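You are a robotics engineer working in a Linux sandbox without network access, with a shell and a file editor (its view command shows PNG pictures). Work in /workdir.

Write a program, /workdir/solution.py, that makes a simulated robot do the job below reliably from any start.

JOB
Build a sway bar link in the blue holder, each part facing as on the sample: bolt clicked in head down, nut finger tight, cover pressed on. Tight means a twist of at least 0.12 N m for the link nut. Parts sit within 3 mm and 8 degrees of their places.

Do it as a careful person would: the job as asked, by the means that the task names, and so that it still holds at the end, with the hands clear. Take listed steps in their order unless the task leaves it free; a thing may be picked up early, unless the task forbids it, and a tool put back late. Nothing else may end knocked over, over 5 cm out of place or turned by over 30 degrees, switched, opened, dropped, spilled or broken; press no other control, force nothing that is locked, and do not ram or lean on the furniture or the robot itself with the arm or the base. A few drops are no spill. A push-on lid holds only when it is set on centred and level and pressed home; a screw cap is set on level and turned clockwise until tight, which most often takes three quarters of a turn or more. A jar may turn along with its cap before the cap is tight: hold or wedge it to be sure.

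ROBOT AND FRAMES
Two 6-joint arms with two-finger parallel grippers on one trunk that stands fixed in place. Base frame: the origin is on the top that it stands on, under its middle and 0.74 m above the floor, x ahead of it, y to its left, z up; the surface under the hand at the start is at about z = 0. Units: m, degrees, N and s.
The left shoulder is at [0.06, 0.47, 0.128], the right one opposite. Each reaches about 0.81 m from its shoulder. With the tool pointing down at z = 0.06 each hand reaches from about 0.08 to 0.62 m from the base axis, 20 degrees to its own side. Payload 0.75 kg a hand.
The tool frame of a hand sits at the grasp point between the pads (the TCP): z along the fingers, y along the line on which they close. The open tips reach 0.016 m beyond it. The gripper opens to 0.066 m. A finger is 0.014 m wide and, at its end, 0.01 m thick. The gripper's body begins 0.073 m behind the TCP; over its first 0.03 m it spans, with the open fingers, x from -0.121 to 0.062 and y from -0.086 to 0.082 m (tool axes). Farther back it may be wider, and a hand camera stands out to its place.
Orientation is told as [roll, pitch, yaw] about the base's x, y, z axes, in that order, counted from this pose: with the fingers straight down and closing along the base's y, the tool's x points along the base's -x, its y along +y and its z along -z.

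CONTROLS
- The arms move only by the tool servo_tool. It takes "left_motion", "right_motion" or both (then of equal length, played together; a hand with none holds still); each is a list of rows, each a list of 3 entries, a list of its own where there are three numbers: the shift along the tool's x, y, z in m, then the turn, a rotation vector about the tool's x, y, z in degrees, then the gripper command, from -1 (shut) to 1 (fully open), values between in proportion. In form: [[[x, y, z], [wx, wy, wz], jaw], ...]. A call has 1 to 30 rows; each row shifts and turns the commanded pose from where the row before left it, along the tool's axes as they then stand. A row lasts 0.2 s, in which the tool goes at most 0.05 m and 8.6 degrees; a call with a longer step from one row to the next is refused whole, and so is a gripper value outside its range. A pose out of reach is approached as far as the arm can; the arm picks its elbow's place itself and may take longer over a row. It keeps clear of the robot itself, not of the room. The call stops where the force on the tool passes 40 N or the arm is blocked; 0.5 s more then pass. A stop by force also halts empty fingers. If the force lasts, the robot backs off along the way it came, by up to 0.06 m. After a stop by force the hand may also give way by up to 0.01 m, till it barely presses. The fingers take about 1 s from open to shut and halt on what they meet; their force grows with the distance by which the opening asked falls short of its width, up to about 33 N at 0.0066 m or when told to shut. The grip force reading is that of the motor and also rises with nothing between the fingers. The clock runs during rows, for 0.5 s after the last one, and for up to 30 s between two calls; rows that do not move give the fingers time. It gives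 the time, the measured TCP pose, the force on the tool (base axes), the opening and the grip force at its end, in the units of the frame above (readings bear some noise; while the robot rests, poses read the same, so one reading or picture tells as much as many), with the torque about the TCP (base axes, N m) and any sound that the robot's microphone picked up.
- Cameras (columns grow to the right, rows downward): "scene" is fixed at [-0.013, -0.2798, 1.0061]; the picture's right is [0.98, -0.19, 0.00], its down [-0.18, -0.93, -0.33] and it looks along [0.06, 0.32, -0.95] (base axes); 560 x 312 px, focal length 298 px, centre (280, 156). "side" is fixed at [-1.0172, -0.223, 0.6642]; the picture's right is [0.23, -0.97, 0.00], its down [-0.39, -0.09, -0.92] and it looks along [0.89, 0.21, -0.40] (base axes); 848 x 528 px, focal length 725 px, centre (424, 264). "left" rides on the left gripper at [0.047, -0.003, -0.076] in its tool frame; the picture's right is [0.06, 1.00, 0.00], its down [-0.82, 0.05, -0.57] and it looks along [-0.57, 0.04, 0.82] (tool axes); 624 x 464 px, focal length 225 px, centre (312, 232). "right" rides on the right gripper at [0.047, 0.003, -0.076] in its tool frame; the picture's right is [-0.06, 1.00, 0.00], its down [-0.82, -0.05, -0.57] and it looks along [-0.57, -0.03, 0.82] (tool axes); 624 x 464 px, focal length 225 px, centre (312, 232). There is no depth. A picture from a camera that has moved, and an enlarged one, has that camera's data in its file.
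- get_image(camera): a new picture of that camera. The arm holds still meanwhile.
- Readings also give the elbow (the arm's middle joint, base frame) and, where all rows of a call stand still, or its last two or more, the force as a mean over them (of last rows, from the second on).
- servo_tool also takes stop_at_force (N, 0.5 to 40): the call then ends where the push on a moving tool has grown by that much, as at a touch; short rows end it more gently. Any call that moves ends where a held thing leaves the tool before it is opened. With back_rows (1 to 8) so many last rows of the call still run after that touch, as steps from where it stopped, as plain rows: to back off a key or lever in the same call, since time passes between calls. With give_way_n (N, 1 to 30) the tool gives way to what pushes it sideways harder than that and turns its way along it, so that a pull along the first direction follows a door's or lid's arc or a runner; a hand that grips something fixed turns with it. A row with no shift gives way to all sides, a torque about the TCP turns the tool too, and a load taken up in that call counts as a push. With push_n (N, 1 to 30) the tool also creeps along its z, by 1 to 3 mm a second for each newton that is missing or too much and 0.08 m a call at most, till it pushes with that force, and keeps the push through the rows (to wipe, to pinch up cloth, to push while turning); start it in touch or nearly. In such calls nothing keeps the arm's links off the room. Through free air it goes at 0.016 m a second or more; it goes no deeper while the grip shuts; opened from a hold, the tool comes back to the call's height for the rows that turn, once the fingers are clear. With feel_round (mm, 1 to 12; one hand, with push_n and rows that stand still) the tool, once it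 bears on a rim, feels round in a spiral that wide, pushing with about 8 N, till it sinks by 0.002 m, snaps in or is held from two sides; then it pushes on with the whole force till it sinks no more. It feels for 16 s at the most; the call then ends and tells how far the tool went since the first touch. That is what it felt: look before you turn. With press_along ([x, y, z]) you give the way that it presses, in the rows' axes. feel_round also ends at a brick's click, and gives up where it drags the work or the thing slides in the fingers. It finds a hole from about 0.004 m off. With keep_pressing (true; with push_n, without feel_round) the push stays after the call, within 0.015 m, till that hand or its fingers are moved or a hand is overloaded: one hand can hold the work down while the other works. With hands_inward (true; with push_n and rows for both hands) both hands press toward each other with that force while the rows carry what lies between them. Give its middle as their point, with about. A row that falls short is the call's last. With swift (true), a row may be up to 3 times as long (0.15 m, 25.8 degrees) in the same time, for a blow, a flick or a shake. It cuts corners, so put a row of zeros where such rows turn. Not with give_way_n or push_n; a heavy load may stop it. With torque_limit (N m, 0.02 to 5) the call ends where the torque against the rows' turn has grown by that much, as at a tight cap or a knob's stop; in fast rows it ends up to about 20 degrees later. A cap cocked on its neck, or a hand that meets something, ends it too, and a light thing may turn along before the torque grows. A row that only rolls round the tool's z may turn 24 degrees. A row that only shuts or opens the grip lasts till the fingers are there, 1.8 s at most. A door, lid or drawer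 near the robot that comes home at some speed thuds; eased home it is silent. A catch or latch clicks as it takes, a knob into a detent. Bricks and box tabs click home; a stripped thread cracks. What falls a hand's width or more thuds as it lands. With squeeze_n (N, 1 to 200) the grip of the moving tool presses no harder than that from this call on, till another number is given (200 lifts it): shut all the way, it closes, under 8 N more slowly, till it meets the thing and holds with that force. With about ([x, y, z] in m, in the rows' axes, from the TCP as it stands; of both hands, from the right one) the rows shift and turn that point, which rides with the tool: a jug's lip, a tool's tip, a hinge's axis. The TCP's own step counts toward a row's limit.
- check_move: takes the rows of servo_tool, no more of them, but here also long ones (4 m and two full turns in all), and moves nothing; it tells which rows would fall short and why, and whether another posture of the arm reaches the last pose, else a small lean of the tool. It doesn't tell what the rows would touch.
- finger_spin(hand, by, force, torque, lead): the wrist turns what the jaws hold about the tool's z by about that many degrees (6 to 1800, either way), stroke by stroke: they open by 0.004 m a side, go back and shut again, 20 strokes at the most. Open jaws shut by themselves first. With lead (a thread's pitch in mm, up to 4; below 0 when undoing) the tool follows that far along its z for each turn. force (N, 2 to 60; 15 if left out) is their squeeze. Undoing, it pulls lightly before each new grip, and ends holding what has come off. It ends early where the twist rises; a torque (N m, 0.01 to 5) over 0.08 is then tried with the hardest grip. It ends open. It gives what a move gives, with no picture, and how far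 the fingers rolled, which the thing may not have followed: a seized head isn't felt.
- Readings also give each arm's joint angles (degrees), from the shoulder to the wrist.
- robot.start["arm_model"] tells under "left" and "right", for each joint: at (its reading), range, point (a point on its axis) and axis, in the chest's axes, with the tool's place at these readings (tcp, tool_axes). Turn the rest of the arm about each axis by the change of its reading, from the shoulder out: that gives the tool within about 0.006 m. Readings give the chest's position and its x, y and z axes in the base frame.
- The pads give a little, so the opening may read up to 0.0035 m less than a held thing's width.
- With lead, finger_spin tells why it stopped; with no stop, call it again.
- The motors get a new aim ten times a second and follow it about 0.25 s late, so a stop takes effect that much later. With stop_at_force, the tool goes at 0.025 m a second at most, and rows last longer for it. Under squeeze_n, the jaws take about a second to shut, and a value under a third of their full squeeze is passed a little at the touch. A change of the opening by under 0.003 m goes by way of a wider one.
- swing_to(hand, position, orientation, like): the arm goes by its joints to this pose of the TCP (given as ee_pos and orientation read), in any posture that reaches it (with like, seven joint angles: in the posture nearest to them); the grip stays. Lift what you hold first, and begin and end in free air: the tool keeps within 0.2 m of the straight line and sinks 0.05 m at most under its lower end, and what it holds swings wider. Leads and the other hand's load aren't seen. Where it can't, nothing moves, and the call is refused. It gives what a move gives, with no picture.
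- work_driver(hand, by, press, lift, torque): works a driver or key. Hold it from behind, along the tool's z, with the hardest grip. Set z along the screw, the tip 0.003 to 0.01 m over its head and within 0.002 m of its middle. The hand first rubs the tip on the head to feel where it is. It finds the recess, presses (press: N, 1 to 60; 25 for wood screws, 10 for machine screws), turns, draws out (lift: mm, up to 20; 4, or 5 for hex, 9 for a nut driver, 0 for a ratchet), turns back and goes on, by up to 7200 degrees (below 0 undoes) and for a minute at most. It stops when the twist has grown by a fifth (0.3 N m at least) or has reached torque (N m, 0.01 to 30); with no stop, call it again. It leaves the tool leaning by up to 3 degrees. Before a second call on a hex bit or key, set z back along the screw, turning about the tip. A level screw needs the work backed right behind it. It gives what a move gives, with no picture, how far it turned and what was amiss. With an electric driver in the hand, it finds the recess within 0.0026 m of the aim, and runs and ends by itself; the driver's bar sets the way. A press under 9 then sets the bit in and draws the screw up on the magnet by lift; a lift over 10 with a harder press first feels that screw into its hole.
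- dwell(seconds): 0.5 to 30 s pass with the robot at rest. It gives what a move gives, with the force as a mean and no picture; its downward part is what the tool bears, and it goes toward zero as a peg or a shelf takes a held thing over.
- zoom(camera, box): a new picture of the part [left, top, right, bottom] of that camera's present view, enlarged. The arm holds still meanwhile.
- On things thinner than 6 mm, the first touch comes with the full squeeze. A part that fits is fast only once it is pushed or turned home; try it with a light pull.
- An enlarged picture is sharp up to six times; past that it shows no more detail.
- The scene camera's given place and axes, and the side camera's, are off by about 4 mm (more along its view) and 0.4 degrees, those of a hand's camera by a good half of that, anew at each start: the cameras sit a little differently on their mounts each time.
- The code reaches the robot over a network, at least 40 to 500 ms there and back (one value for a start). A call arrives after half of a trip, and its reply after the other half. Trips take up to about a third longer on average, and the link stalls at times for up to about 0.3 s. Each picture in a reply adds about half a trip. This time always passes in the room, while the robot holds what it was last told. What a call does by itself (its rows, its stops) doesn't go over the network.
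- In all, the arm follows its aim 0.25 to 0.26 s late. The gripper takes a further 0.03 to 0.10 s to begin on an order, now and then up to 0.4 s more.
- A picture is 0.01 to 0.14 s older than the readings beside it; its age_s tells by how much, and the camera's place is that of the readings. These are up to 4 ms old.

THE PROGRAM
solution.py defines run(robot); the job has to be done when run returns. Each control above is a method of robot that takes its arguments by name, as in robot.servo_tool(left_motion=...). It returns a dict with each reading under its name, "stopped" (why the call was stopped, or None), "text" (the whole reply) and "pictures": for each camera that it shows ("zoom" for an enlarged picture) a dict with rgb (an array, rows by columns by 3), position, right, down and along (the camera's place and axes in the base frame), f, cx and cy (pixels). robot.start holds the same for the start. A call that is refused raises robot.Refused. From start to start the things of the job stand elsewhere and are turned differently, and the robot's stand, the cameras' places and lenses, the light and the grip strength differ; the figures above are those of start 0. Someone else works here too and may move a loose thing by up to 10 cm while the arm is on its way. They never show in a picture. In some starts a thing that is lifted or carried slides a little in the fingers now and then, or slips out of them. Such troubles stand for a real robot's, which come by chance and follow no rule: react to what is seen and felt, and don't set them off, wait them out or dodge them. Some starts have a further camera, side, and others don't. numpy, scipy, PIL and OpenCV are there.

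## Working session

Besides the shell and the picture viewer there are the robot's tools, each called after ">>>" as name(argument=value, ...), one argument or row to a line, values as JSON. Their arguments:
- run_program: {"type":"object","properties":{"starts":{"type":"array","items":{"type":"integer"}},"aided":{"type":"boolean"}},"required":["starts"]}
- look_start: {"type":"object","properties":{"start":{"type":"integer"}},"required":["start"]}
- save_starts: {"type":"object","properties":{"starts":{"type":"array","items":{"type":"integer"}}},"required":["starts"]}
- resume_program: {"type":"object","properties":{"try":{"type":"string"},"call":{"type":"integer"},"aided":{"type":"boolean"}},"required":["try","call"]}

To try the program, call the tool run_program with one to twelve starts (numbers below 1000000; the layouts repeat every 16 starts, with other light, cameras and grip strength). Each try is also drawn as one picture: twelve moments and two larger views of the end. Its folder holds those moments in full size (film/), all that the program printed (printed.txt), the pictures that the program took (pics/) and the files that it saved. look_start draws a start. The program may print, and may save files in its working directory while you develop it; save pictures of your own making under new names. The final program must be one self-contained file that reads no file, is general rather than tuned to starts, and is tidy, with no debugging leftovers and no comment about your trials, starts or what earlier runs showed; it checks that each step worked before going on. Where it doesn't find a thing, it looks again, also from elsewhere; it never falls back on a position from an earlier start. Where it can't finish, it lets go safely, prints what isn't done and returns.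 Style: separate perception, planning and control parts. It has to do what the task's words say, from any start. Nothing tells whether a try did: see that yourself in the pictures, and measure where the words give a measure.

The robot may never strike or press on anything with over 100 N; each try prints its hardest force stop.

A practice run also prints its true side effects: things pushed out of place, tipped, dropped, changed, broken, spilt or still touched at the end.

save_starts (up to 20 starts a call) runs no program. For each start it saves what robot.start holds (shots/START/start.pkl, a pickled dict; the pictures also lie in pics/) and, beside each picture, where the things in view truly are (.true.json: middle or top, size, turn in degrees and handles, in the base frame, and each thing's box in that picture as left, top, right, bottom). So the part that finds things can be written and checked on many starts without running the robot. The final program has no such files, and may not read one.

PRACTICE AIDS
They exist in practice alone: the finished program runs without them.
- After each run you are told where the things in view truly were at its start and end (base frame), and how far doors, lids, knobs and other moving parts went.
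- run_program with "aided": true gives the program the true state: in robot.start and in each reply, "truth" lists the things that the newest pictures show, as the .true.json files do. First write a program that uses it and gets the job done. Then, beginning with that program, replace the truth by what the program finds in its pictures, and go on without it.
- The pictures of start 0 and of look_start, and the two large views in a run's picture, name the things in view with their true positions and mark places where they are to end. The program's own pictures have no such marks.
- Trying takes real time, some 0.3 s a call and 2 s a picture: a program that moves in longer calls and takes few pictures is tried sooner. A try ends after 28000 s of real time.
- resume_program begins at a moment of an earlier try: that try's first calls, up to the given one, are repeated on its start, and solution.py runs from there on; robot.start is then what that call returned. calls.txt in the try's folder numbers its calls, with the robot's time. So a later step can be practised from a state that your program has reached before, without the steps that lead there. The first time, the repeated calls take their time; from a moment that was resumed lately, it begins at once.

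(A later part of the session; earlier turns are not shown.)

>>> run_program(
  starts=[224,225,226,227,228,229,230,231,232,233,236,239],
)

```text
start 224: the program ran to its end; ended at 1236 s after 775 calls; force stops 0; side effects: none; picture: runs/062_start224/film.png
truly, at the start (base frame, m): dished washer middle [0.058, 0.124, 0.023], turned -73.0 degrees; red bushing middle [-0.071, 0.221, 0.014], turned -158.0 degrees; red bushing middle [0.008, -0.259, 0.029], turned -66.0 degrees; dished washer middle [0.153, -0.267, 0.018], turned -66.0 degrees; black spacer middle [0.097, -0.028, 0.036], turned 175.0 degrees; dished washer middle [0.068, -0.233, 0.023], turned -66.0 degrees; red bushing middle [0.056, -0.181, 0.01], turned 121.0 degrees; red bushing middle [0.12, 0.143, 0.029], turned -73.0 degrees; dished washer middle [-0.023, 0.167, 0.018], turned -73.0 degrees; long link bolt middle [0.101, 0.205, 0.091], turned -73.0 degrees; link nut middle [0.034, -0.319, 0.023], turned -66.0 degrees; yellow nut cover middle [0.074, -0.344, 0.018], turned -62.0 degrees; sample link middle [0.29, -0.14, 0.094], turned -90.0 degrees; sample sign middle [0.29, -0.265, 0.023], turned -90.0 degrees; grease tube middle [0.49, 0.31, 0.075], turned -96.0 degrees; washer fluid jug middle [0.49, -0.52, 0.135], turned -82.0 degrees
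truly, at the end (base frame, m): dished washer middle [0.07, -0.049, 0.032], turned -59.0 degrees; red bushing middle [0.07, -0.05, 0.141], turned -7.0 degrees; red bushing middle [0.07, -0.05, 0.161], turned -98.0 degrees; dished washer middle [0.07, -0.05, 0.17], turned -30.0 degrees; black spacer middle [0.07, -0.05, 0.101], turned -100.0 degrees; dished washer middle [0.07, -0.05, 0.132], turned -52.0 degrees; red bushing middle [0.07, -0.05, 0.041], turned 115.0 degrees; red bushing middle [0.07, -0.05, 0.062], turned -93.0 degrees; dished washer middle [0.07, -0.049, 0.07], turned -64.0 degrees; long link bolt middle [0.07, -0.05, 0.104], turned -90.0 degrees; link nut middle [0.07, -0.05, 0.178], turned -113.0 degrees; yellow nut cover middle [0.07, -0.05, 0.183], turned -93.0 degrees; washer fluid jug middle [0.49, -0.52, 0.135], turned -82.0 degrees; sample sign middle [0.29, -0.265, 0.023], turned -90.0 degrees; grease tube middle [0.49, 0.31, 0.075], turned -96.0 degrees; nut board middle [0.082, -0.265, 0.013], turned -66.0 degrees
Trying again: the top of the link is not seen.
The link is built: bolt clicked in, nut tight, cover pressed on.

start 225: the program ran to its end; ended at 1087 s after 814 calls; force stops 0; side effects: none; picture: runs/062_start225/film.png
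truly, at the start (base frame, m): dished washer middle [0.177, -0.175, 0.023], turned 97.0 degrees; red bushing middle [-0.013, -0.219, 0.01], turned -97.0 degrees; red bushing middle [0.151, 0.164, 0.029], turned 92.0 degrees; dished washer middle [0.018, 0.223, 0.018], turned 92.0 degrees; black spacer middle [0.151, -0.088, 0.028], turned 28.0 degrees; dished washer middle [0.086, 0.161, 0.023], turned 92.0 degrees; red bushing middle [0.008, 0.307, 0.01], turned 73.0 degrees; red bushing middle [0.112, -0.183, 0.029], turned 97.0 degrees; dished washer middle [0.249, -0.231, 0.018], turned 97.0 degrees; long link bolt middle [0.121, -0.248, 0.091], turned 97.0 degrees; link nut middle [0.148, 0.229, 0.023], turned 92.0 degrees; yellow nut cover middle [0.222, 0.051, 0.009], turned 139.0 degrees; bolt board middle [0.181, -0.21, 0.017], turned 97.0 degrees; nut board middle [0.084, 0.196, 0.013], turned 92.0 degrees; sample link middle [-0.09, 0.09, 0.094], turned 90.0 degrees
truly, at the end (base frame, m): dished washer middle [0.13, 0.0, 0.132], turned 122.0 degrees; red bushing middle [0.13, 0.0, 0.141], turned -132.0 degrees; red bushing middle [0.13, 0.0, 0.062], turned 74.0 degrees; dished washer middle [0.13, 0.0, 0.07], turned 104.0 degrees; black spacer middle [0.13, 0.001, 0.101], turned 44.0 degrees; dished washer middle [0.129, 0.0, 0.032], turned 69.0 degrees; red bushing middle [0.13, 0.0, 0.041], turned 23.0 degrees; red bushing middle [0.13, 0.0, 0.161], turned 92.0 degrees; dished washer middle [0.13, 0.001, 0.17], turned 122.0 degrees; long link bolt middle [0.13, 0.0, 0.104], turned 90.0 degrees; link nut middle [0.13, 0.0, 0.178], turned 22.0 degrees; yellow nut cover middle [0.13, 0.0, 0.183], turned 142.0 degrees; bolt board middle [0.181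, -0.21, 0.017], turned 97.0 degrees; nut board middle [0.084, 0.196, 0.013], turned 92.0 degrees
The link is built: bolt clicked in, nut tight, cover pressed on.

start 226: the program ran to its end; ended at 1039 s after 702 calls; force stops 0; side effects: none; picture: runs/062_start226/film.png
truly, at the start (base frame, m): dished washer middle [0.22, 0.199, 0.023], turned -91.0 degrees; red bushing middle [0.158, 0.321, 0.013], turned -36.0 degrees; red bushing middle [0.025, -0.16, 0.029], turned -89.0 degrees; dished washer middle [0.157, -0.222, 0.018], turned -89.0 degrees; black spacer middle [0.201, 0.361, 0.028], turned -152.0 degrees; dished washer middle [0.09, -0.158, 0.023], turned -89.0 degrees; red bushing middle [0.252, 0.042, 0.01], turned 127.0 degrees; red bushing middle [0.285, 0.198, 0.029], turned -91.0 degrees; dished washer middle [0.156, 0.266, 0.018], turned -91.0 degrees; long link bolt middle [0.286, 0.263, 0.091], turned -91.0 degrees; link nut middle [0.027, -0.225, 0.023], turned -89.0 degrees; yellow nut cover middle [0.149, 0.029, 0.017], turned -130.0 degrees; sample link middle [0.34, -0.04, 0.094], turned -90.0 degrees; sample sign middle [0.34, -0.165, 0.023], turned -90.0 degrees; bolt board middle [0.221, 0.234, 0.017], turned -91.0 degrees; grease tube middle [0.54, 0.41, 0.075], turned -96.0 degrees
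truly, at the end (base frame, m): dished washer middle [0.12, 0.05, 0.032], turned -127.0 degrees; red bushing middle [0.12, 0.05, 0.141], turned 32.0 degrees; red bushing middle [0.12, 0.05, 0.161], turned -107.0 degrees; dished washer middle [0.12, 0.051, 0.17], turned -77.0 degrees; black spacer middle [0.12, 0.05, 0.101], turned 30.0 degrees; dished washer middle [0.12, 0.05, 0.132], turned -105.0 degrees; red bushing middle [0.12, 0.05, 0.041], turned 119.0 degrees; red bushing middle [0.119, 0.05, 0.062], turned -128.0 degrees; dished washer middle [0.12, 0.05, 0.07], turned -110.0 degrees; long link bolt middle [0.12, 0.05, 0.104], turned -151.0 degrees; link nut middle [0.12, 0.05, 0.178], turned -166.0 degrees; yellow nut cover middle [0.12, 0.05, 0.183], turned 117.0 degrees; washer fluid jug middle [0.54, -0.42, 0.135], turned -82.0 degrees; grease tube middle [0.54, 0.41, 0.075], turned -96.0 degrees; bolt board middle [0.221, 0.234, 0.017], turned -91.0 degrees; sample sign middle [0.34, -0.165, 0.023], turned -90.0 degrees
The link is built: bolt clicked in, nut tight, cover pressed on.

start 227: the program ran to its end; ended at 1127 s after 729 calls; force stops 0; side effects: none; picture: runs/062_start227/film.png
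truly, at the start (base frame, m): dished washer middle [0.197, -0.151, 0.023], turned 77.0 degrees; red bushing middle [0.153, -0.316, 0.01], turned -149.0 degrees; red bushing middle [0.251, 0.193, 0.029], turned 97.0 degrees; dished washer middle [0.115, 0.242, 0.018], turned 97.0 degrees; black spacer middle [-0.003, -0.195, 0.028], turned -174.0 degrees; dished washer middle [0.187, 0.185, 0.023], turned 97.0 degrees; red bushing middle [0.297, 0.276, 0.01], turned 24.0 degrees; red bushing middle [0.134, -0.137, 0.029], turned 77.0 degrees; dished washer middle [0.247, -0.228, 0.018], turned 77.0 degrees; long link bolt middle [0.12, -0.2, 0.091], turned 77.0 degrees; link nut middle [0.244, 0.257, 0.023], turned 97.0 degrees; yellow nut cover middle [0.031, 0.301, 0.009], turned -62.0 degrees; nut board middle [0.183, 0.22, 0.013], turned 97.0 degrees; bolt board middle [0.19, -0.185, 0.017], turned 77.0 degrees
truly, at the end (base frame, m): dished washer middle [0.13, 0.001, 0.032], turned 78.0 degrees; red bushing middle [0.13, 0.0, 0.141], turned 102.0 degrees; red bushing middle [0.13, 0.0, 0.161], turned 61.0 degrees; dished washer middle [0.13, -0.001, 0.17], turned 81.0 degrees; black spacer middle [0.13, 0.0, 0.101], turned 168.0 degrees; dished washer middle [0.13, 0.0, 0.132], turned 70.0 degrees; red bushing middle [0.13, 0.0, 0.041], turned -27.0 degrees; red bushing middle [0.13, 0.0, 0.062], turned 77.0 degrees; dished washer middle [0.131, 0.0, 0.07], turned 104.0 degrees; long link bolt middle [0.13, 0.0, 0.104], turned 90.0 degrees; link nut middle [0.13, 0.0, 0.178], turned 16.0 degrees; yellow nut cover middle [0.13, 0.0, 0.183], turned 94.0 degrees; nut board middle [0.183, 0.22, 0.013], turned 97.0 degrees; bolt board middle [0.189, -0.185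, 0.017], turned 77.0 degrees
The link is built: bolt clicked in, nut tight, cover pressed on.

start 228: the program ran to its end; ended at 1315 s after 957 calls; force stops 0; side effects: none; picture: runs/062_start228/film.png
truly, at the start (base frame, m): dished washer middle [0.18, -0.207, 0.023], turned 80.0 degrees; red bushing middle [-0.032, -0.18, 0.01], turned 134.0 degrees; red bushing middle [0.154, 0.136, 0.029], turned 95.0 degrees; dished washer middle [0.019, 0.19, 0.018], turned 95.0 degrees; black spacer middle [0.272, -0.338, 0.028], turned -66.0 degrees; dished washer middle [0.089, 0.13, 0.023], turned 95.0 degrees; red bushing middle [0.098, 0.289, 0.01], turned -42.0 degrees; red bushing middle [0.116, -0.196, 0.029], turned 80.0 degrees; dished washer middle [0.233, -0.283, 0.018], turned 80.0 degrees; long link bolt middle [0.105, -0.26, 0.091], turned 80.0 degrees; link nut middle [0.148, 0.2, 0.023], turned 95.0 degrees; yellow nut cover middle [0.104, -0.034, 0.017], turned 93.0 degrees; bolt board middle [0.174, -0.242, 0.017], turned 80.0 degrees; nut board middle [0.086, 0.165, 0.013], turned 95.0 degrees; sample link middle [-0.09, 0.09, 0.094], turned 90.0 degrees
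truly, at the end (base frame, m): dished washer middle [0.129, 0.0, 0.032], turned 82.0 degrees; red bushing middle [0.13, 0.0, 0.041], turned 123.0 degrees; red bushing middle [0.13, 0.0, 0.161], turned 82.0 degrees; dished washer middle [0.13, 0.0, 0.17], turned 99.0 degrees; black spacer middle [0.13, 0.0, 0.101], turned -41.0 degrees; dished washer middle [0.13, 0.0, 0.132], turned 67.0 degrees; red bushing middle [0.13, 0.0, 0.141], turned -107.0 degrees; red bushing middle [0.13, 0.0, 0.062], turned 78.0 degrees; dished washer middle [0.13, 0.0, 0.07], turned 101.0 degrees; long link bolt middle [0.13, 0.0, 0.104], turned 90.0 degrees; link nut middle [0.13, 0.0, 0.178], turned 17.0 degrees; yellow nut cover middle [0.13, 0.0, 0.183], turned 120.0 degrees; bolt board middle [0.174, -0.241, 0.017], turned 80.0 degrees
Trying again: the spacer has turned in the fingers.
The link is built: bolt clicked in, nut tight, cover pressed on.

start 229: the program ran to its end; ended at 1166 s after 817 calls; force stops 0; side effects: none; picture: runs/062_start229/film.png
truly, at the start (base frame, m): dished washer middle [0.157, 0.109, 0.023], turned -105.0 degrees; red bushing middle [0.14, 0.189, 0.023], turned -177.0 degrees; red bushing middle [0.082, -0.226, 0.029], turned -126.0 degrees; dished washer middle [0.149, -0.355, 0.018], turned -126.0 degrees; black spacer middle [0.2, -0.063, 0.008], turned 179.0 degrees; dished washer middle [0.135, -0.264, 0.023], turned -126.0 degrees; red bushing middle [0.211, -0.313, 0.019], turned -92.0 degrees; red bushing middle [0.219, 0.092, 0.029], turned -105.0 degrees; dished washer middle [0.111, 0.189, 0.018], turned -105.0 degrees; long link bolt middle [0.237, 0.154, 0.091], turned -105.0 degrees; link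 nut middle [0.044, -0.278, 0.023], turned -126.0 degrees; yellow nut cover middle [0.246, -0.066, 0.009], turned 59.0 degrees; washer fluid jug middle [0.54, -0.52, 0.135], turned -82.0 degrees; grease tube middle [0.54, 0.31, 0.075], turned -96.0 degrees; sample sign middle [0.34, -0.265, 0.023], turned -90.0 degrees; sample link middle [0.34, -0.14, 0.094], turned -90.0 degrees
truly, at the end (base frame, m): dished washer middle [0.12, -0.05, 0.032], turned -107.0 degrees; red bushing middle [0.12, -0.05, 0.141], turned 114.0 degrees; red bushing middle [0.12, -0.05, 0.161], turned -138.0 degrees; dished washer middle [0.12, -0.05, 0.17], turned -87.0 degrees; black spacer middle [0.119, -0.05, 0.101], turned -154.0 degrees; dished washer middle [0.12, -0.05, 0.132], turned -134.0 degrees; red bushing middle [0.12, -0.049, 0.041], turned -10.0 degrees; red bushing middle [0.12, -0.05, 0.062], turned -102.0 degrees; dished washer middle [0.121, -0.05, 0.07], turned 166.0 degrees; long link bolt middle [0.12, -0.05, 0.104], turned -150.0 degrees; link nut middle [0.12, -0.05, 0.178], turned 179.0 degrees; yellow nut cover middle [0.12, -0.05, 0.183], turned 91.0 degrees; washer fluid jug middle [0.54, -0.52, 0.135], turned -82.0 degrees; sample sign middle [0.34, -0.265, 0.023], turned -90.0 degrees; nut board middle [0.114, -0.292, 0.013], turned -126.0 degrees; grease tube middle [0.54, 0.31, 0.075], turned -96.0 degrees
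Trying again: a cover is not where it was seen.
The link is built: bolt clicked in, nut tight, cover pressed on.

start 230: the program ran to its end; ended at 1378 s after 866 calls; force stops 0; side effects: none; picture: runs/062_start230/film.png
truly, at the start (base frame, m): dished washer middle [0.152, 0.252, 0.023], turned -72.0 degrees; red bushing middle [0.091, 0.324, 0.019], turned 157.0 degrees; red bushing middle [0.1, -0.074, 0.029], turned -95.0 degrees; dished washer middle [0.223, -0.151, 0.018], turned -95.0 degrees; black spacer middle [0.133, 0.02, 0.036], turned -49.0 degrees; dished washer middle [0.164, -0.08, 0.023], turned -95.0 degrees; red bushing middle [0.039, -0.249, 0.01], turned -164.0 degrees; red bushing middle [0.214, 0.271, 0.029], turned -72.0 degrees; dished washer middle [0.071, 0.294, 0.018], turned -72.0 degrees; long link bolt middle [0.194, 0.333, 0.091], turned -72.0 degrees; link nut middle [0.094, -0.139, 0.023], turned -95.0 degrees; yellow nut cover middle [-0.022, -0.108, 0.009], turned -88.0 degrees; sample link middle [0.34, -0.04, 0.094], turned -90.0 degrees; sample sign middle [0.34, -0.165, 0.023], turned -90.0 degrees; nut board middle [0.161, -0.115, 0.013], turned -95.0 degrees; bolt board middle [0.142, 0.285, 0.017], turned -72.0 degrees
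truly, at the end (base frame, m): dished washer middle [0.12, 0.05, 0.032], turned -111.0 degrees; red bushing middle [0.12, 0.05, 0.041], turned -116.0 degrees; red bushing middle [0.12, 0.051, 0.161], turned -95.0 degrees; dished washer middle [0.12, 0.051, 0.17], turned -87.0 degrees; black spacer middle [0.12, 0.051, 0.101], turned -40.0 degrees; dished washer middle [0.119, 0.05, 0.132], turned -131.0 degrees; red bushing middle [0.119, 0.05, 0.141], turned -177.0 degrees; red bushing middle [0.12, 0.05, 0.062], turned -101.0 degrees; dished washer middle [0.12, 0.051, 0.07], turned 157.0 degrees; long link bolt middle [0.12, 0.05, 0.104], turned -90.0 degrees; link nut middle [0.12, 0.05, 0.178], turned -82.0 degrees; yellow nut cover middle [0.12, 0.05, 0.183], turned -145.0 degrees; washer fluid jug middle [0.54, -0.42, 0.135], turned -82.0 degrees; bolt board middle [0.142, 0.285, 0.017], turned -72.0 degrees; grease tube middle [0.54, 0.41, 0.075], turned -96.0 degrees; sample sign middle [0.34, -0.165, 0.023], turned -90.0 degrees
Trying again: the washer has turned in the fingers.
The link is built: bolt clicked in, nut tight, cover pressed on.

start 231: the program ran to its end; ended at 1223 s after 847 calls; force stops 0; side effects: none; picture: runs/062_start231/film.png
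truly, at the start (base frame, m): dished washer middle [0.192, 0.128, 0.023], turned -70.0 degrees; red bushing middle [0.087, 0.22, 0.013], turned -145.0 degrees; red bushing middle [0.046, -0.245, 0.029], turned -108.0 degrees; dished washer middle [0.15, -0.346, 0.018], turned -108.0 degrees; black spacer middle [0.215, -0.086, 0.028], turned 139.0 degrees; dished washer middle [0.108, -0.265, 0.023], turned -108.0 degrees; red bushing middle [0.091, -0.087, 0.018], turned 58.0 degrees; red bushing middle [0.253, 0.15, 0.029], turned -70.0 degrees; dished washer middle [0.108, 0.167, 0.018], turned -70.0 degrees; long link bolt middle [0.231, 0.211, 0.091], turned -70.0 degrees; link nut middle [0.026, -0.307, 0.023], turned -108.0 degrees; yellow nut cover middle [0.115, -0.155, 0.009], turned 145.0 degrees; sample link middle [0.29, -0.14, 0.094], turned -90.0 degrees; sample sign middle [0.29, -0.265, 0.023], turned -90.0 degrees; bolt board middle [0.18, 0.161, 0.017], turned -70.0 degrees; grease tube middle [0.49, 0.31, 0.075], turned -96.0 degrees
truly, at the end (base frame, m): dished washer middle [0.07, -0.049, 0.132], turned -116.0 degrees; red bushing middle [0.07, -0.05, 0.141], turned -22.0 degrees; red bushing middle [0.07, -0.051, 0.062], turned -107.0 degrees; dished washer middle [0.07, -0.05, 0.07], turned -52.0 degrees; black spacer middle [0.07, -0.049, 0.101], turned -146.0 degrees; dished washer middle [0.069, -0.05, 0.032], turned -123.0 degrees; red bushing middle [0.069, -0.05, 0.041], turned -152.0 degrees; red bushing middle [0.07, -0.049, 0.161], turned -98.0 degrees; dished washer middle [0.07, -0.05, 0.17], turned -89.0 degrees; long link bolt middle [0.07, -0.05, 0.104], turned -90.0 degrees; link nut middle [0.07, -0.05, 0.178],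 turned -170.0 degrees; yellow nut cover middle [0.07, -0.05, 0.183], turned 162.0 degrees; washer fluid jug middle [0.49, -0.52, 0.135], turned -82.0 degrees; sample sign middle [0.29, -0.265, 0.023], turned -90.0 degrees; grease tube middle [0.49, 0.31, 0.075], turned -96.0 degrees; nut board middle [0.097, -0.298, 0.013], turned -108.0 degrees
Trying again: the bushing has turned in the fingers.
The link is built: bolt clicked in, nut tight, cover pressed on.

start 232: the program ran to its end; ended at 1112 s after 708 calls; force stops 0; side effects: none; picture: runs/062_start232/film.png
truly, at the start (base frame, m): dished washer middle [0.047, 0.209, 0.023], turned -96.0 degrees; red bushing middle [0.216, -0.016, 0.01], turned 173.0 degrees; red bushing middle [0.047, -0.157, 0.029], turned -81.0 degrees; dished washer middle [0.185, -0.201, 0.018], turned -81.0 degrees; black spacer middle [0.282, 0.077, 0.028], turned 33.0 degrees; dished washer middle [0.111, -0.147, 0.023], turned -81.0 degrees; red bushing middle [0.159, 0.124, 0.01], turned 114.0 degrees; red bushing middle [0.112, 0.202, 0.029], turned -96.0 degrees; dished washer middle [-0.011, 0.28, 0.018], turned -96.0 degrees; long link bolt middle [0.119, 0.266, 0.091], turned -96.0 degrees; link nut middle [0.057, -0.221, 0.023], turned -81.0 degrees; yellow nut cover middle [0.289, -0.134, 0.009], turned 140.0 degrees; washer fluid jug middle [0.54, -0.42, 0.135], turned -82.0 degrees; sample sign middle [0.34, -0.165, 0.023], turned -90.0 degrees; grease tube middle [0.54, 0.41, 0.075], turned -96.0 degrees; bolt board middle [0.051, 0.243, 0.017], turned -96.0 degrees
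truly, at the end (base frame, m): dished washer middle [0.12, 0.05, 0.132], turned -113.0 degrees; red bushing middle [0.12, 0.05, 0.141], turned 154.0 degrees; red bushing middle [0.12, 0.05, 0.062], turned -88.0 degrees; dished washer middle [0.12, 0.051, 0.07], turned -74.0 degrees; black spacer middle [0.12, 0.05, 0.101], turned -20.0 degrees; dished washer middle [0.12, 0.05, 0.032], turned -95.0 degrees; red bushing middle [0.12, 0.05, 0.041], turned 93.0 degrees; red bushing middle [0.119, 0.05, 0.161], turned -107.0 degrees; dished washer middle [0.12, 0.05, 0.17], turned -78.0 degrees; long link bolt middle [0.12, 0.05, 0.104], turned -90.0 degrees; link nut middle [0.12, 0.05, 0.178], turned -112.0 degrees; yellow nut cover middle [0.12, 0.05, 0.183], turned -140.0 degrees; washer fluid jug middle [0.54, -0.42, 0.135], turned -82.0 degrees; grease tube middle [0.54, 0.41, 0.075], turned -96.0 degrees; sample sign middle [0.34, -0.165, 0.023], turned -90.0 degrees; bolt board middle [0.051, 0.242, 0.017], turned -96.0 degrees
The link is built: bolt clicked in, nut tight, cover pressed on.

start 233: the program ran to its end; ended at 1104 s after 746 calls; force stops 0; side effects: none; picture: runs/062_start233/film.png
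truly, at the start (base frame, m): dished washer middle [0.125, 0.144, 0.023], turned -60.0 degrees; red bushing middle [0.273, 0.05, 0.01], turned 171.0 degrees; red bushing middle [0.032, -0.17, 0.029], turned -109.0 degrees; dished washer middle [0.132, -0.274, 0.018], turned -109.0 degrees; black spacer middle [0.219, -0.094, 0.028], turned -145.0 degrees; dished washer middle [0.093, -0.191, 0.023], turned -109.0 degrees; red bushing middle [0.098, 0.046, 0.01], turned 55.0 degrees; red bushing middle [0.181, 0.177, 0.029], turned -60.0 degrees; dished washer middle [0.036, 0.168, 0.018], turned -60.0 degrees; long link bolt middle [0.149, 0.233, 0.091], turned -60.0 degrees; link nut middle [0.01, -0.231, 0.023], turned -109.0 degrees; yellow nut cover middle [0.254, -0.148, 0.009], turned 23.0 degrees; sample link middle [0.34, -0.14, 0.094], turned -90.0 degrees; sample sign middle [0.34, -0.265, 0.023], turned -90.0 degrees; bolt board middle [0.108, 0.175, 0.017], turned -60.0 degrees; grease tube middle [0.54, 0.31, 0.075], turned -96.0 degrees
truly, at the end (base frame, m): dished washer middle [0.12, -0.049, 0.032], turned -21.0 degrees; red bushing middle [0.119, -0.05, 0.041], turned 179.0 degrees; red bushing middle [0.12, -0.051, 0.161], turned -162.0 degrees; dished washer middle [0.12, -0.05, 0.17], turned -108.0 degrees; black spacer middle [0.12, -0.05, 0.101], turned -138.0 degrees; dished washer middle [0.12, -0.051, 0.132], turned -125.0 degrees; red bushing middle [0.12, -0.05, 0.141], turned -21.0 degrees; red bushing middle [0.119, -0.05, 0.062], turned -81.0 degrees; dished washer middle [0.12, -0.051, 0.07], turned -54.0 degrees; long link bolt middle [0.12, -0.05, 0.104], turned -90.0 degrees; link nut middle [0.12, -0.05, 0.178], turned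 -179.0 degrees; yellow nut cover middle [0.12, -0.05, 0.183], turned 47.0 degrees; washer fluid jug middle [0.54, -0.52, 0.135], turned -82.0 degrees; sample sign middle [0.34, -0.265, 0.023], turned -90.0 degrees; grease tube middle [0.54, 0.31, 0.075], turned -96.0 degrees; sample link middle [0.34, -0.14, 0.094], turned -90.0 degrees
The link is built: bolt clicked in, nut tight, cover pressed on.

start 236: the program ran to its end; ended at 1264 s after 879 calls; force stops 0; side effects: none; picture: runs/062_start236/film.png
truly, at the start (base frame, m): dished washer middle [0.073, 0.175, 0.023], turned -70.0 degrees; red bushing middle [0.258, 0.123, 0.01], turned -98.0 degrees; red bushing middle [0.077, -0.154, 0.029], turned -76.0 degrees; dished washer middle [0.219, -0.187, 0.018], turned -76.0 degrees; black spacer middle [0.056, 0.061, 0.008], turned 74.0 degrees; dished washer middle [0.14, -0.139, 0.023], turned -76.0 degrees; red bushing middle [0.189, -0.185, 0.023], turned -99.0 degrees; red bushing middle [0.135, 0.197, 0.029], turned -70.0 degrees; dished washer middle [-0.01, 0.215, 0.018], turned -70.0 degrees; long link bolt middle [0.113, 0.258, 0.091], turned -70.0 degrees; link nut middle [0.093, -0.218, 0.023], turned -76.0 degrees; yellow nut cover middle [0.329, 0.107, 0.009], turned 10.0 degrees; sample link middle [0.34, -0.04, 0.094], turned -90.0 degrees; sample sign middle [0.34, -0.165, 0.023], turned -90.0 degrees; nut board middle [0.149, -0.173, 0.013], turned -76.0 degrees; bolt board middle [0.062, 0.208, 0.017], turned -70.0 degrees
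truly, at the end (base frame, m): dished washer middle [0.12, 0.051, 0.032], turned -81.0 degrees; red bushing middle [0.121, 0.05, 0.041], turned -123.0 degrees; red bushing middle [0.12, 0.049, 0.161], turned -87.0 degrees; dished washer middle [0.12, 0.05, 0.17], turned -68.0 degrees; black spacer middle [0.12, 0.051, 0.101], turned 121.0 degrees; dished washer middle [0.12, 0.051, 0.132], turned -50.0 degrees; red bushing middle [0.12, 0.05, 0.141], turned 159.0 degrees; red bushing middle [0.12, 0.05, 0.062], turned -86.0 degrees; dished washer middle [0.12, 0.05, 0.07], turned -53.0 degrees; long link bolt middle [0.12, 0.05, 0.104], turned -90.0 degrees; link nut middle [0.12, 0.05, 0.178], turned -121.0 degrees; yellow nut cover middle [0.12, 0.05, 0.183], turned -11.0 degrees; washer fluid jug middle [0.54, -0.42, 0.135], turned -82.0 degrees; grease tube middle [0.54, 0.41, 0.075], turned -96.0 degrees; sample sign middle [0.34, -0.165, 0.023], turned -90.0 degrees; nut board middle [0.149, -0.173, 0.013], turned -76.0 degrees
The link is built: bolt clicked in, nut tight, cover pressed on.

start 239: the program ran to its end; ended at 1605 s after 934 calls; force stops 0; side effects: none; picture: runs/062_start239/film.png
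truly, at the start (base frame, m): dished washer middle [0.183, 0.255, 0.023], turned -94.0 degrees; red bushing middle [0.0, 0.246, 0.01], turned 46.0 degrees; red bushing middle [-0.019, -0.099, 0.029], turned -91.0 degrees; dished washer middle [0.11, -0.165, 0.018], turned -91.0 degrees; black spacer middle [0.05, 0.343, 0.008], turned 85.0 degrees; dished washer middle [0.046, -0.099, 0.023], turned -91.0 degrees; red bushing middle [0.264, -0.066, 0.01], turned -160.0 degrees; red bushing middle [0.248, 0.25, 0.029], turned -94.0 degrees; dished washer middle [0.124, 0.325, 0.018], turned -94.0 degrees; long link bolt middle [0.253, 0.315, 0.091], turned -94.0 degrees; link nut middle [-0.02, -0.164, 0.023], turned -91.0 degrees; yellow nut cover middle [-0.02, -0.27, 0.009], turned 90.0 degrees; washer fluid jug middle [0.54, -0.42, 0.135], turned -82.0 degrees; grease tube middle [0.54, 0.41, 0.075], turned -96.0 degrees; bolt board middle [0.186, 0.29, 0.017], turned -94.0 degrees; sample sign middle [0.34, -0.165, 0.023], turned -90.0 degrees
truly, at the end (base frame, m): dished washer middle [0.12, 0.05, 0.032], turned -111.0 degrees; red bushing middle [0.12, 0.05, 0.041], turned 73.0 degrees; red bushing middle [0.12, 0.05, 0.161], turned -63.0 degrees; dished washer middle [0.12, 0.05, 0.17], turned -101.0 degrees; black spacer middle [0.12, 0.05, 0.101], turned 2.0 degrees; dished washer middle [0.12, 0.05, 0.132], turned -77.0 degrees; red bushing middle [0.12, 0.05, 0.141], turned 143.0 degrees; red bushing middle [0.12, 0.05, 0.062], turned -134.0 degrees; dished washer middle [0.12, 0.051, 0.07], turned -115.0 degrees; long link bolt middle [0.12, 0.05, 0.104], turned -150.0 degrees; link nut middle [0.12, 0.05, 0.178], turned -173.0 degrees; yellow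 nut cover middle [0.12, 0.05, 0.183], turned 60.0 degrees; washer fluid jug middle [0.54, -0.42, 0.135], turned -82.0 degrees; bolt board middle [0.185, 0.29, 0.017], turned -94.0 degrees; grease tube middle [0.54, 0.41, 0.075], turned -96.0 degrees; sample sign middle [0.34, -0.165, 0.023], turned -90.0 degrees
The link is built: bolt clicked in, nut tight, cover pressed on.
```

```bash
cd /workdir; for d in runs/062_*; do echo "$d $(wc -l < $d/calls.txt)"; cat $d/printed.txt; done
```

```text
runs/062_start224 775
Trying again: the top of the link is not seen.
The link is built: bolt clicked in, nut tight, cover pressed on.
runs/062_start225 814
The link is built: bolt clicked in, nut tight, cover pressed on.
runs/062_start226 702
The link is built: bolt clicked in, nut tight, cover pressed on.
runs/062_start227 729
The link is built: bolt clicked in, nut tight, cover pressed on.
runs/062_start228 957
Trying again: the spacer has turned in the fingers.
The link is built: bolt clicked in, nut tight, cover pressed on.
runs/062_start229 817
Trying again: a cover is not where it was seen.
The link is built: bolt clicked in, nut tight, cover pressed on.
runs/062_start230 866
Trying again: the washer has turned in the fingers.
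The link is built: bolt clicked in, nut tight, cover pressed on.
runs/062_start231 847
Trying again: the bushing has turned in the fingers.
The link is built: bolt clicked in, nut tight, cover pressed on.
runs/062_start232 708
The link is built: bolt clicked in, nut tight, cover pressed on.
runs/062_start233 746
The link is built: bolt clicked in, nut tight, cover pressed on.
runs/062_start236 879
The link is built: bolt clicked in, nut tight, cover pressed on.
runs/062_start239 934
The link is built: bolt clicked in, nut tight, cover pressed on.
```

```bash
cd /workdir; ls runs/062_start230 runs/062_start230/film; ls runs/062_start230/pics | tail -5; ls runs/062_start230/pics | wc -l; tail -30 runs/062_start230/calls.txt | cut -c1-220; df -h /workdir | tail -1
```

```text
runs/062_start230:
calls.txt
film
film.png
pics
printed.txt
solution.py

runs/062_start230/film:
00_0s.png
01_39s.png
02_102s.png
03_155s.png
04_216s.png
05_340s.png
06_469s.png
07_718s.png
08_846s.png
09_994s.png
10_1226s.png
11_1378s.png
905_zoom.png
911_zoom.json
911_zoom.png
922_zoom.json
922_zoom.png
316
837 1321.5 s zoom
838 1323.4 s servo_tool
839 1324.5 s servo_tool
840 1326.5 s servo_tool
841 1328.5 s servo_tool
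842 1330.8 s servo_tool
843 1331.1 s zoom
844 1337.7 s servo_tool
845 1339.0 s servo_tool
846 1339.2 s zoom
847 1339.7 s zoom
848 1342.6 s servo_tool
849 1345.0 s servo_tool
850 1347.1 s servo_tool
851 1348.3 s servo_tool
852 1349.2 s servo_tool
853 1349.5 s zoom
854 1352.1 s servo_tool
855 1353.4 s servo_tool
856 1354.6 s servo_tool
857 1356.1 s servo_tool
858 1357.7 s servo_tool
859 1359.8 s servo_tool
860 1365.2 s servo_tool
861 1366.2 s swing_to
862 1370.6 s servo_tool
863 1370.9 s zoom
864 1372.5 s servo_tool
865 1377.0 s servo_tool
866 1377.9 s swing_to
/dev/vda        252G   36G   46G  45% /
```

View /workdir/runs/062_start230/film.png

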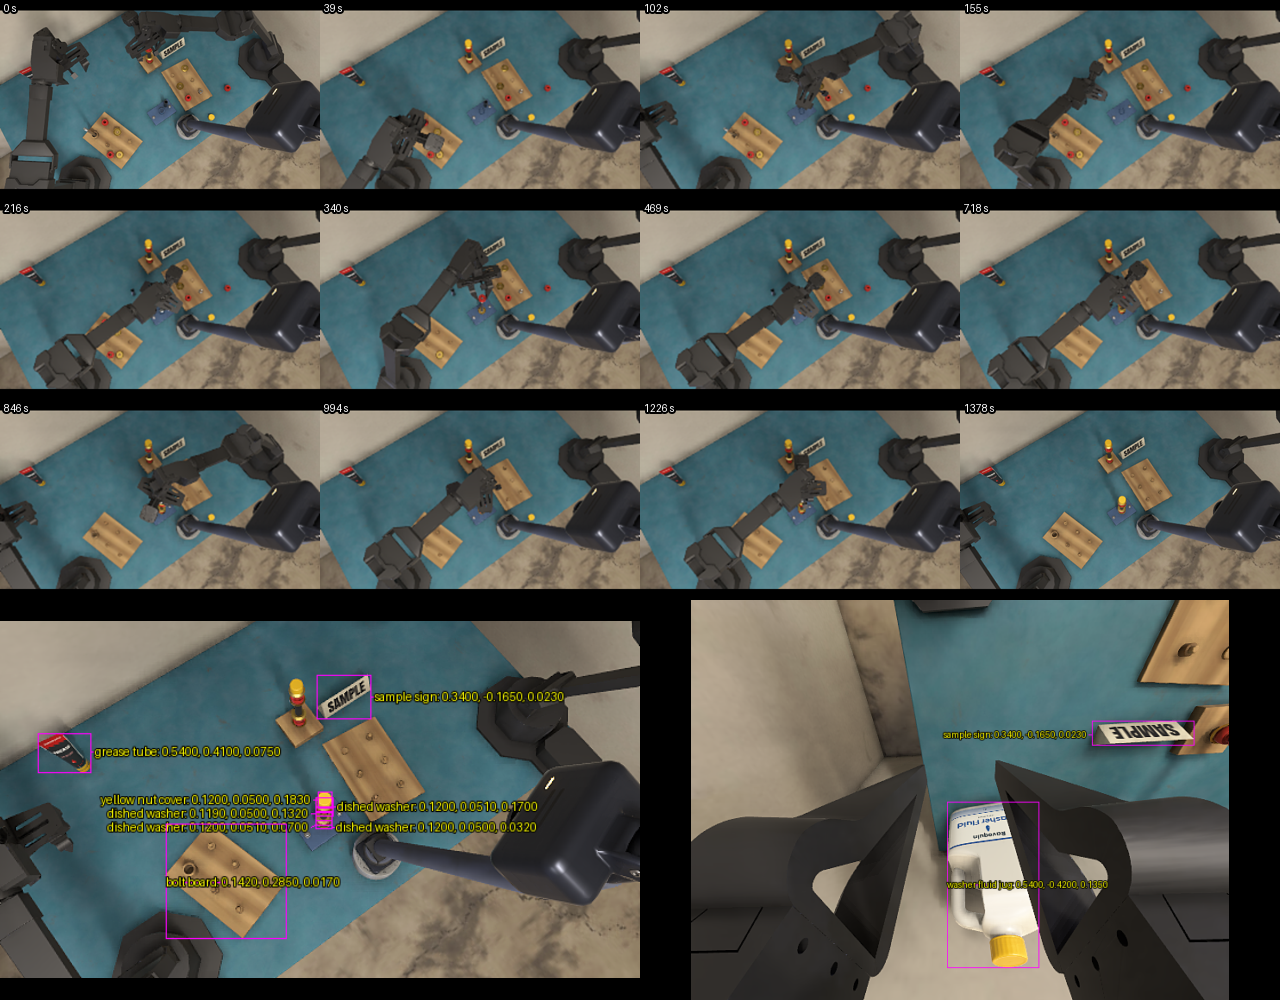

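```bash
cd /workdir; for d in runs/0[4-6][0-9]_start*; do s=${d##*start}; if [ "$s" -lt 1000 ] 2>/dev/null; then grep -H "Trying again\|Stopped" $d/printed.txt 2>/dev/null; fi; done | sed 's#runs/##; s#/printed.txt##' | awk -F: '{print $1":"$3 $4}' | sort | uniq -c | tail -90 | cut -c1-150; ls -d runs/0[4-6][0-9]_start* | wc -l
```

```text
      3 047_start117: the right arm finds no free way.
      3 047_start118: the left arm finds no free way.
      1 047_start119: the bushing has turned in the fingers.
      1 047_start122: nut, cover
      3 047_start122: the left arm finds no free way.
      9 047_start122: the right arm finds no free way.
      1 047_start128: the bolt has slipped out of the fingers.
      1 048_start129: the bushing has slipped out of the fingers.
      1 048_start129: the nut has slipped out of the fingers.
      2 048_start129: the washer has slipped out of the fingers.
      1 048_start131: the bushing has slipped out of the fingers.
      1 048_start131: the nut has slipped out of the fingers.
      2 048_start131: the washer has slipped out of the fingers.
      6 048_start136: neither hand can get at a nut.
      1 048_start136: the bushing has slipped out of the fingers.
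      1 048_start136: the left arm was stopped stopped in row 1 (left hand)
      1 048_start136: the nut has slipped out of the fingers.
      2 048_start136: the washer has slipped out of the fingers.
      1 048_start141: the bushing has slipped out of the fingers.
      1 048_start141: the nut has slipped out of the fingers.
      2 048_start141: the washer has slipped out of the fingers.
      1 049_start142: a bushing is not where it was seen.
      1 049_start143: the right arm was stopped stopped in row 3 (right hand)
      1 049_start143: the spacer does not go in.
      1 049_start144: the left arm was stopped out of reach.
      1 050_start143: the spacer does not go in.
      1 050_start144: the cover has turned in the fingers.
      1 051_start146: the bushing has slipped out of the fingers.
      1 051_start146: the cover has slipped out of the fingers.
      1 051_start146: the nut has slipped out of the fingers.
      1 051_start146: the spacer has slipped out of the fingers.
      1 051_start146: the washer has slipped out of the fingers.
      8 051_start147: no washer is found.
      1 051_start147: the bushing has slipped out of the fingers.
      1 051_start147: the left hand does not get where it should.
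      1 051_start147: the spacer has slipped out of the fingers.
      1 051_start147: the washer has slipped out of the fingers.
      1 051_start147: washer, nut, cover
      1 051_start148: a bushing is not where it was seen.
      8 051_start148: no washer is found.
      1 051_start148: the bushing has slipped out of the fingers.
      1 051_start148: the spacer has slipped out of the fingers.
      1 051_start148: the top of the link is not seen.
      1 051_start148: the washer has slipped out of the fingers.
      1 051_start148: washer, nut, cover
      1 051_start149: bolt, washer, bushing, bushing, washer, spacer, washer, bushing, bushing, washer, nut, cover
      9 051_start149: the bolt is not seen in the fingers.
      1 051_start150: a spacer is not where it was seen.
      8 051_start150: neither hand can get at a nut.
      1 051_start150: nut, cover
      1 051_start150: the bushing has slipped out of the fingers.
      1 051_start150: the nut has slipped out of the fingers.
      1 051_start150: the right arm was stopped stopped in row 5 (right hand)
      1 051_start150: the spacer has slipped out of the fingers.
      1 051_start150: the washer has slipped out of the fingers.
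      1 051_start151: a bushing is not where it was seen.
      1 051_start151: bushing, washer, nut, cover
      3 051_start151: neither hand can get at a bushing.
      5 051_start151: no bushing is found.
      1 051_start151: the bushing has slipped out of the fingers.
      1 051_start151: the spacer has slipped out of the fingers.
      1 054_start152: a bushing is not where it was seen.
      1 054_start154: the bushing has turned in the fingers.
      1 054_start154: the fingers do not get hold of the nut.
      1 054_start154: the washer has turned in the fingers.
      1 054_start155: a bushing is not where it was seen.
      1 054_start156: a bushing is not where it was seen.
      1 057_start160: a bushing is not where it was seen.
      1 057_start160: neither hand can get at a cover.
      2 057_start160: the right arm finds no free way.
      1 057_start161: cover
      9 057_start161: no cover is found.
      1 058_start164: a cover is not where it was seen.
      1 058_start168: a bushing is not where it was seen.
      1 058_start171: the bushing has turned in the fingers.
      9 058_start172: a spacer is not where it was seen.
      1 058_start172: spacer, washer, bushing, bushing, washer, nut, cover
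      1 058_start172: the left arm was stopped stopped in row 10 (left hand)
      9 059_start175: neither hand can get at a spacer.
      1 059_start175: spacer, washer, bushing, bushing, washer, nut, cover
      1 059_start179: a cover is not where it was seen.
      1 059_start204: the left arm was stopped stopped in row 8 (left hand)
      1 060_start180: a bushing is not where it was seen.
      1 061_start186: a cover is not where it was seen.
      1 061_start192: the washer has turned in the fingers.
      1 062_start224: the top of the link is not seen.
      1 062_start228: the spacer has turned in the fingers.
      1 062_start229: a cover is not where it was seen.
      1 062_start230: the washer has turned in the fingers.
      1 062_start231: the bushing has turned in the fingers.
114
```

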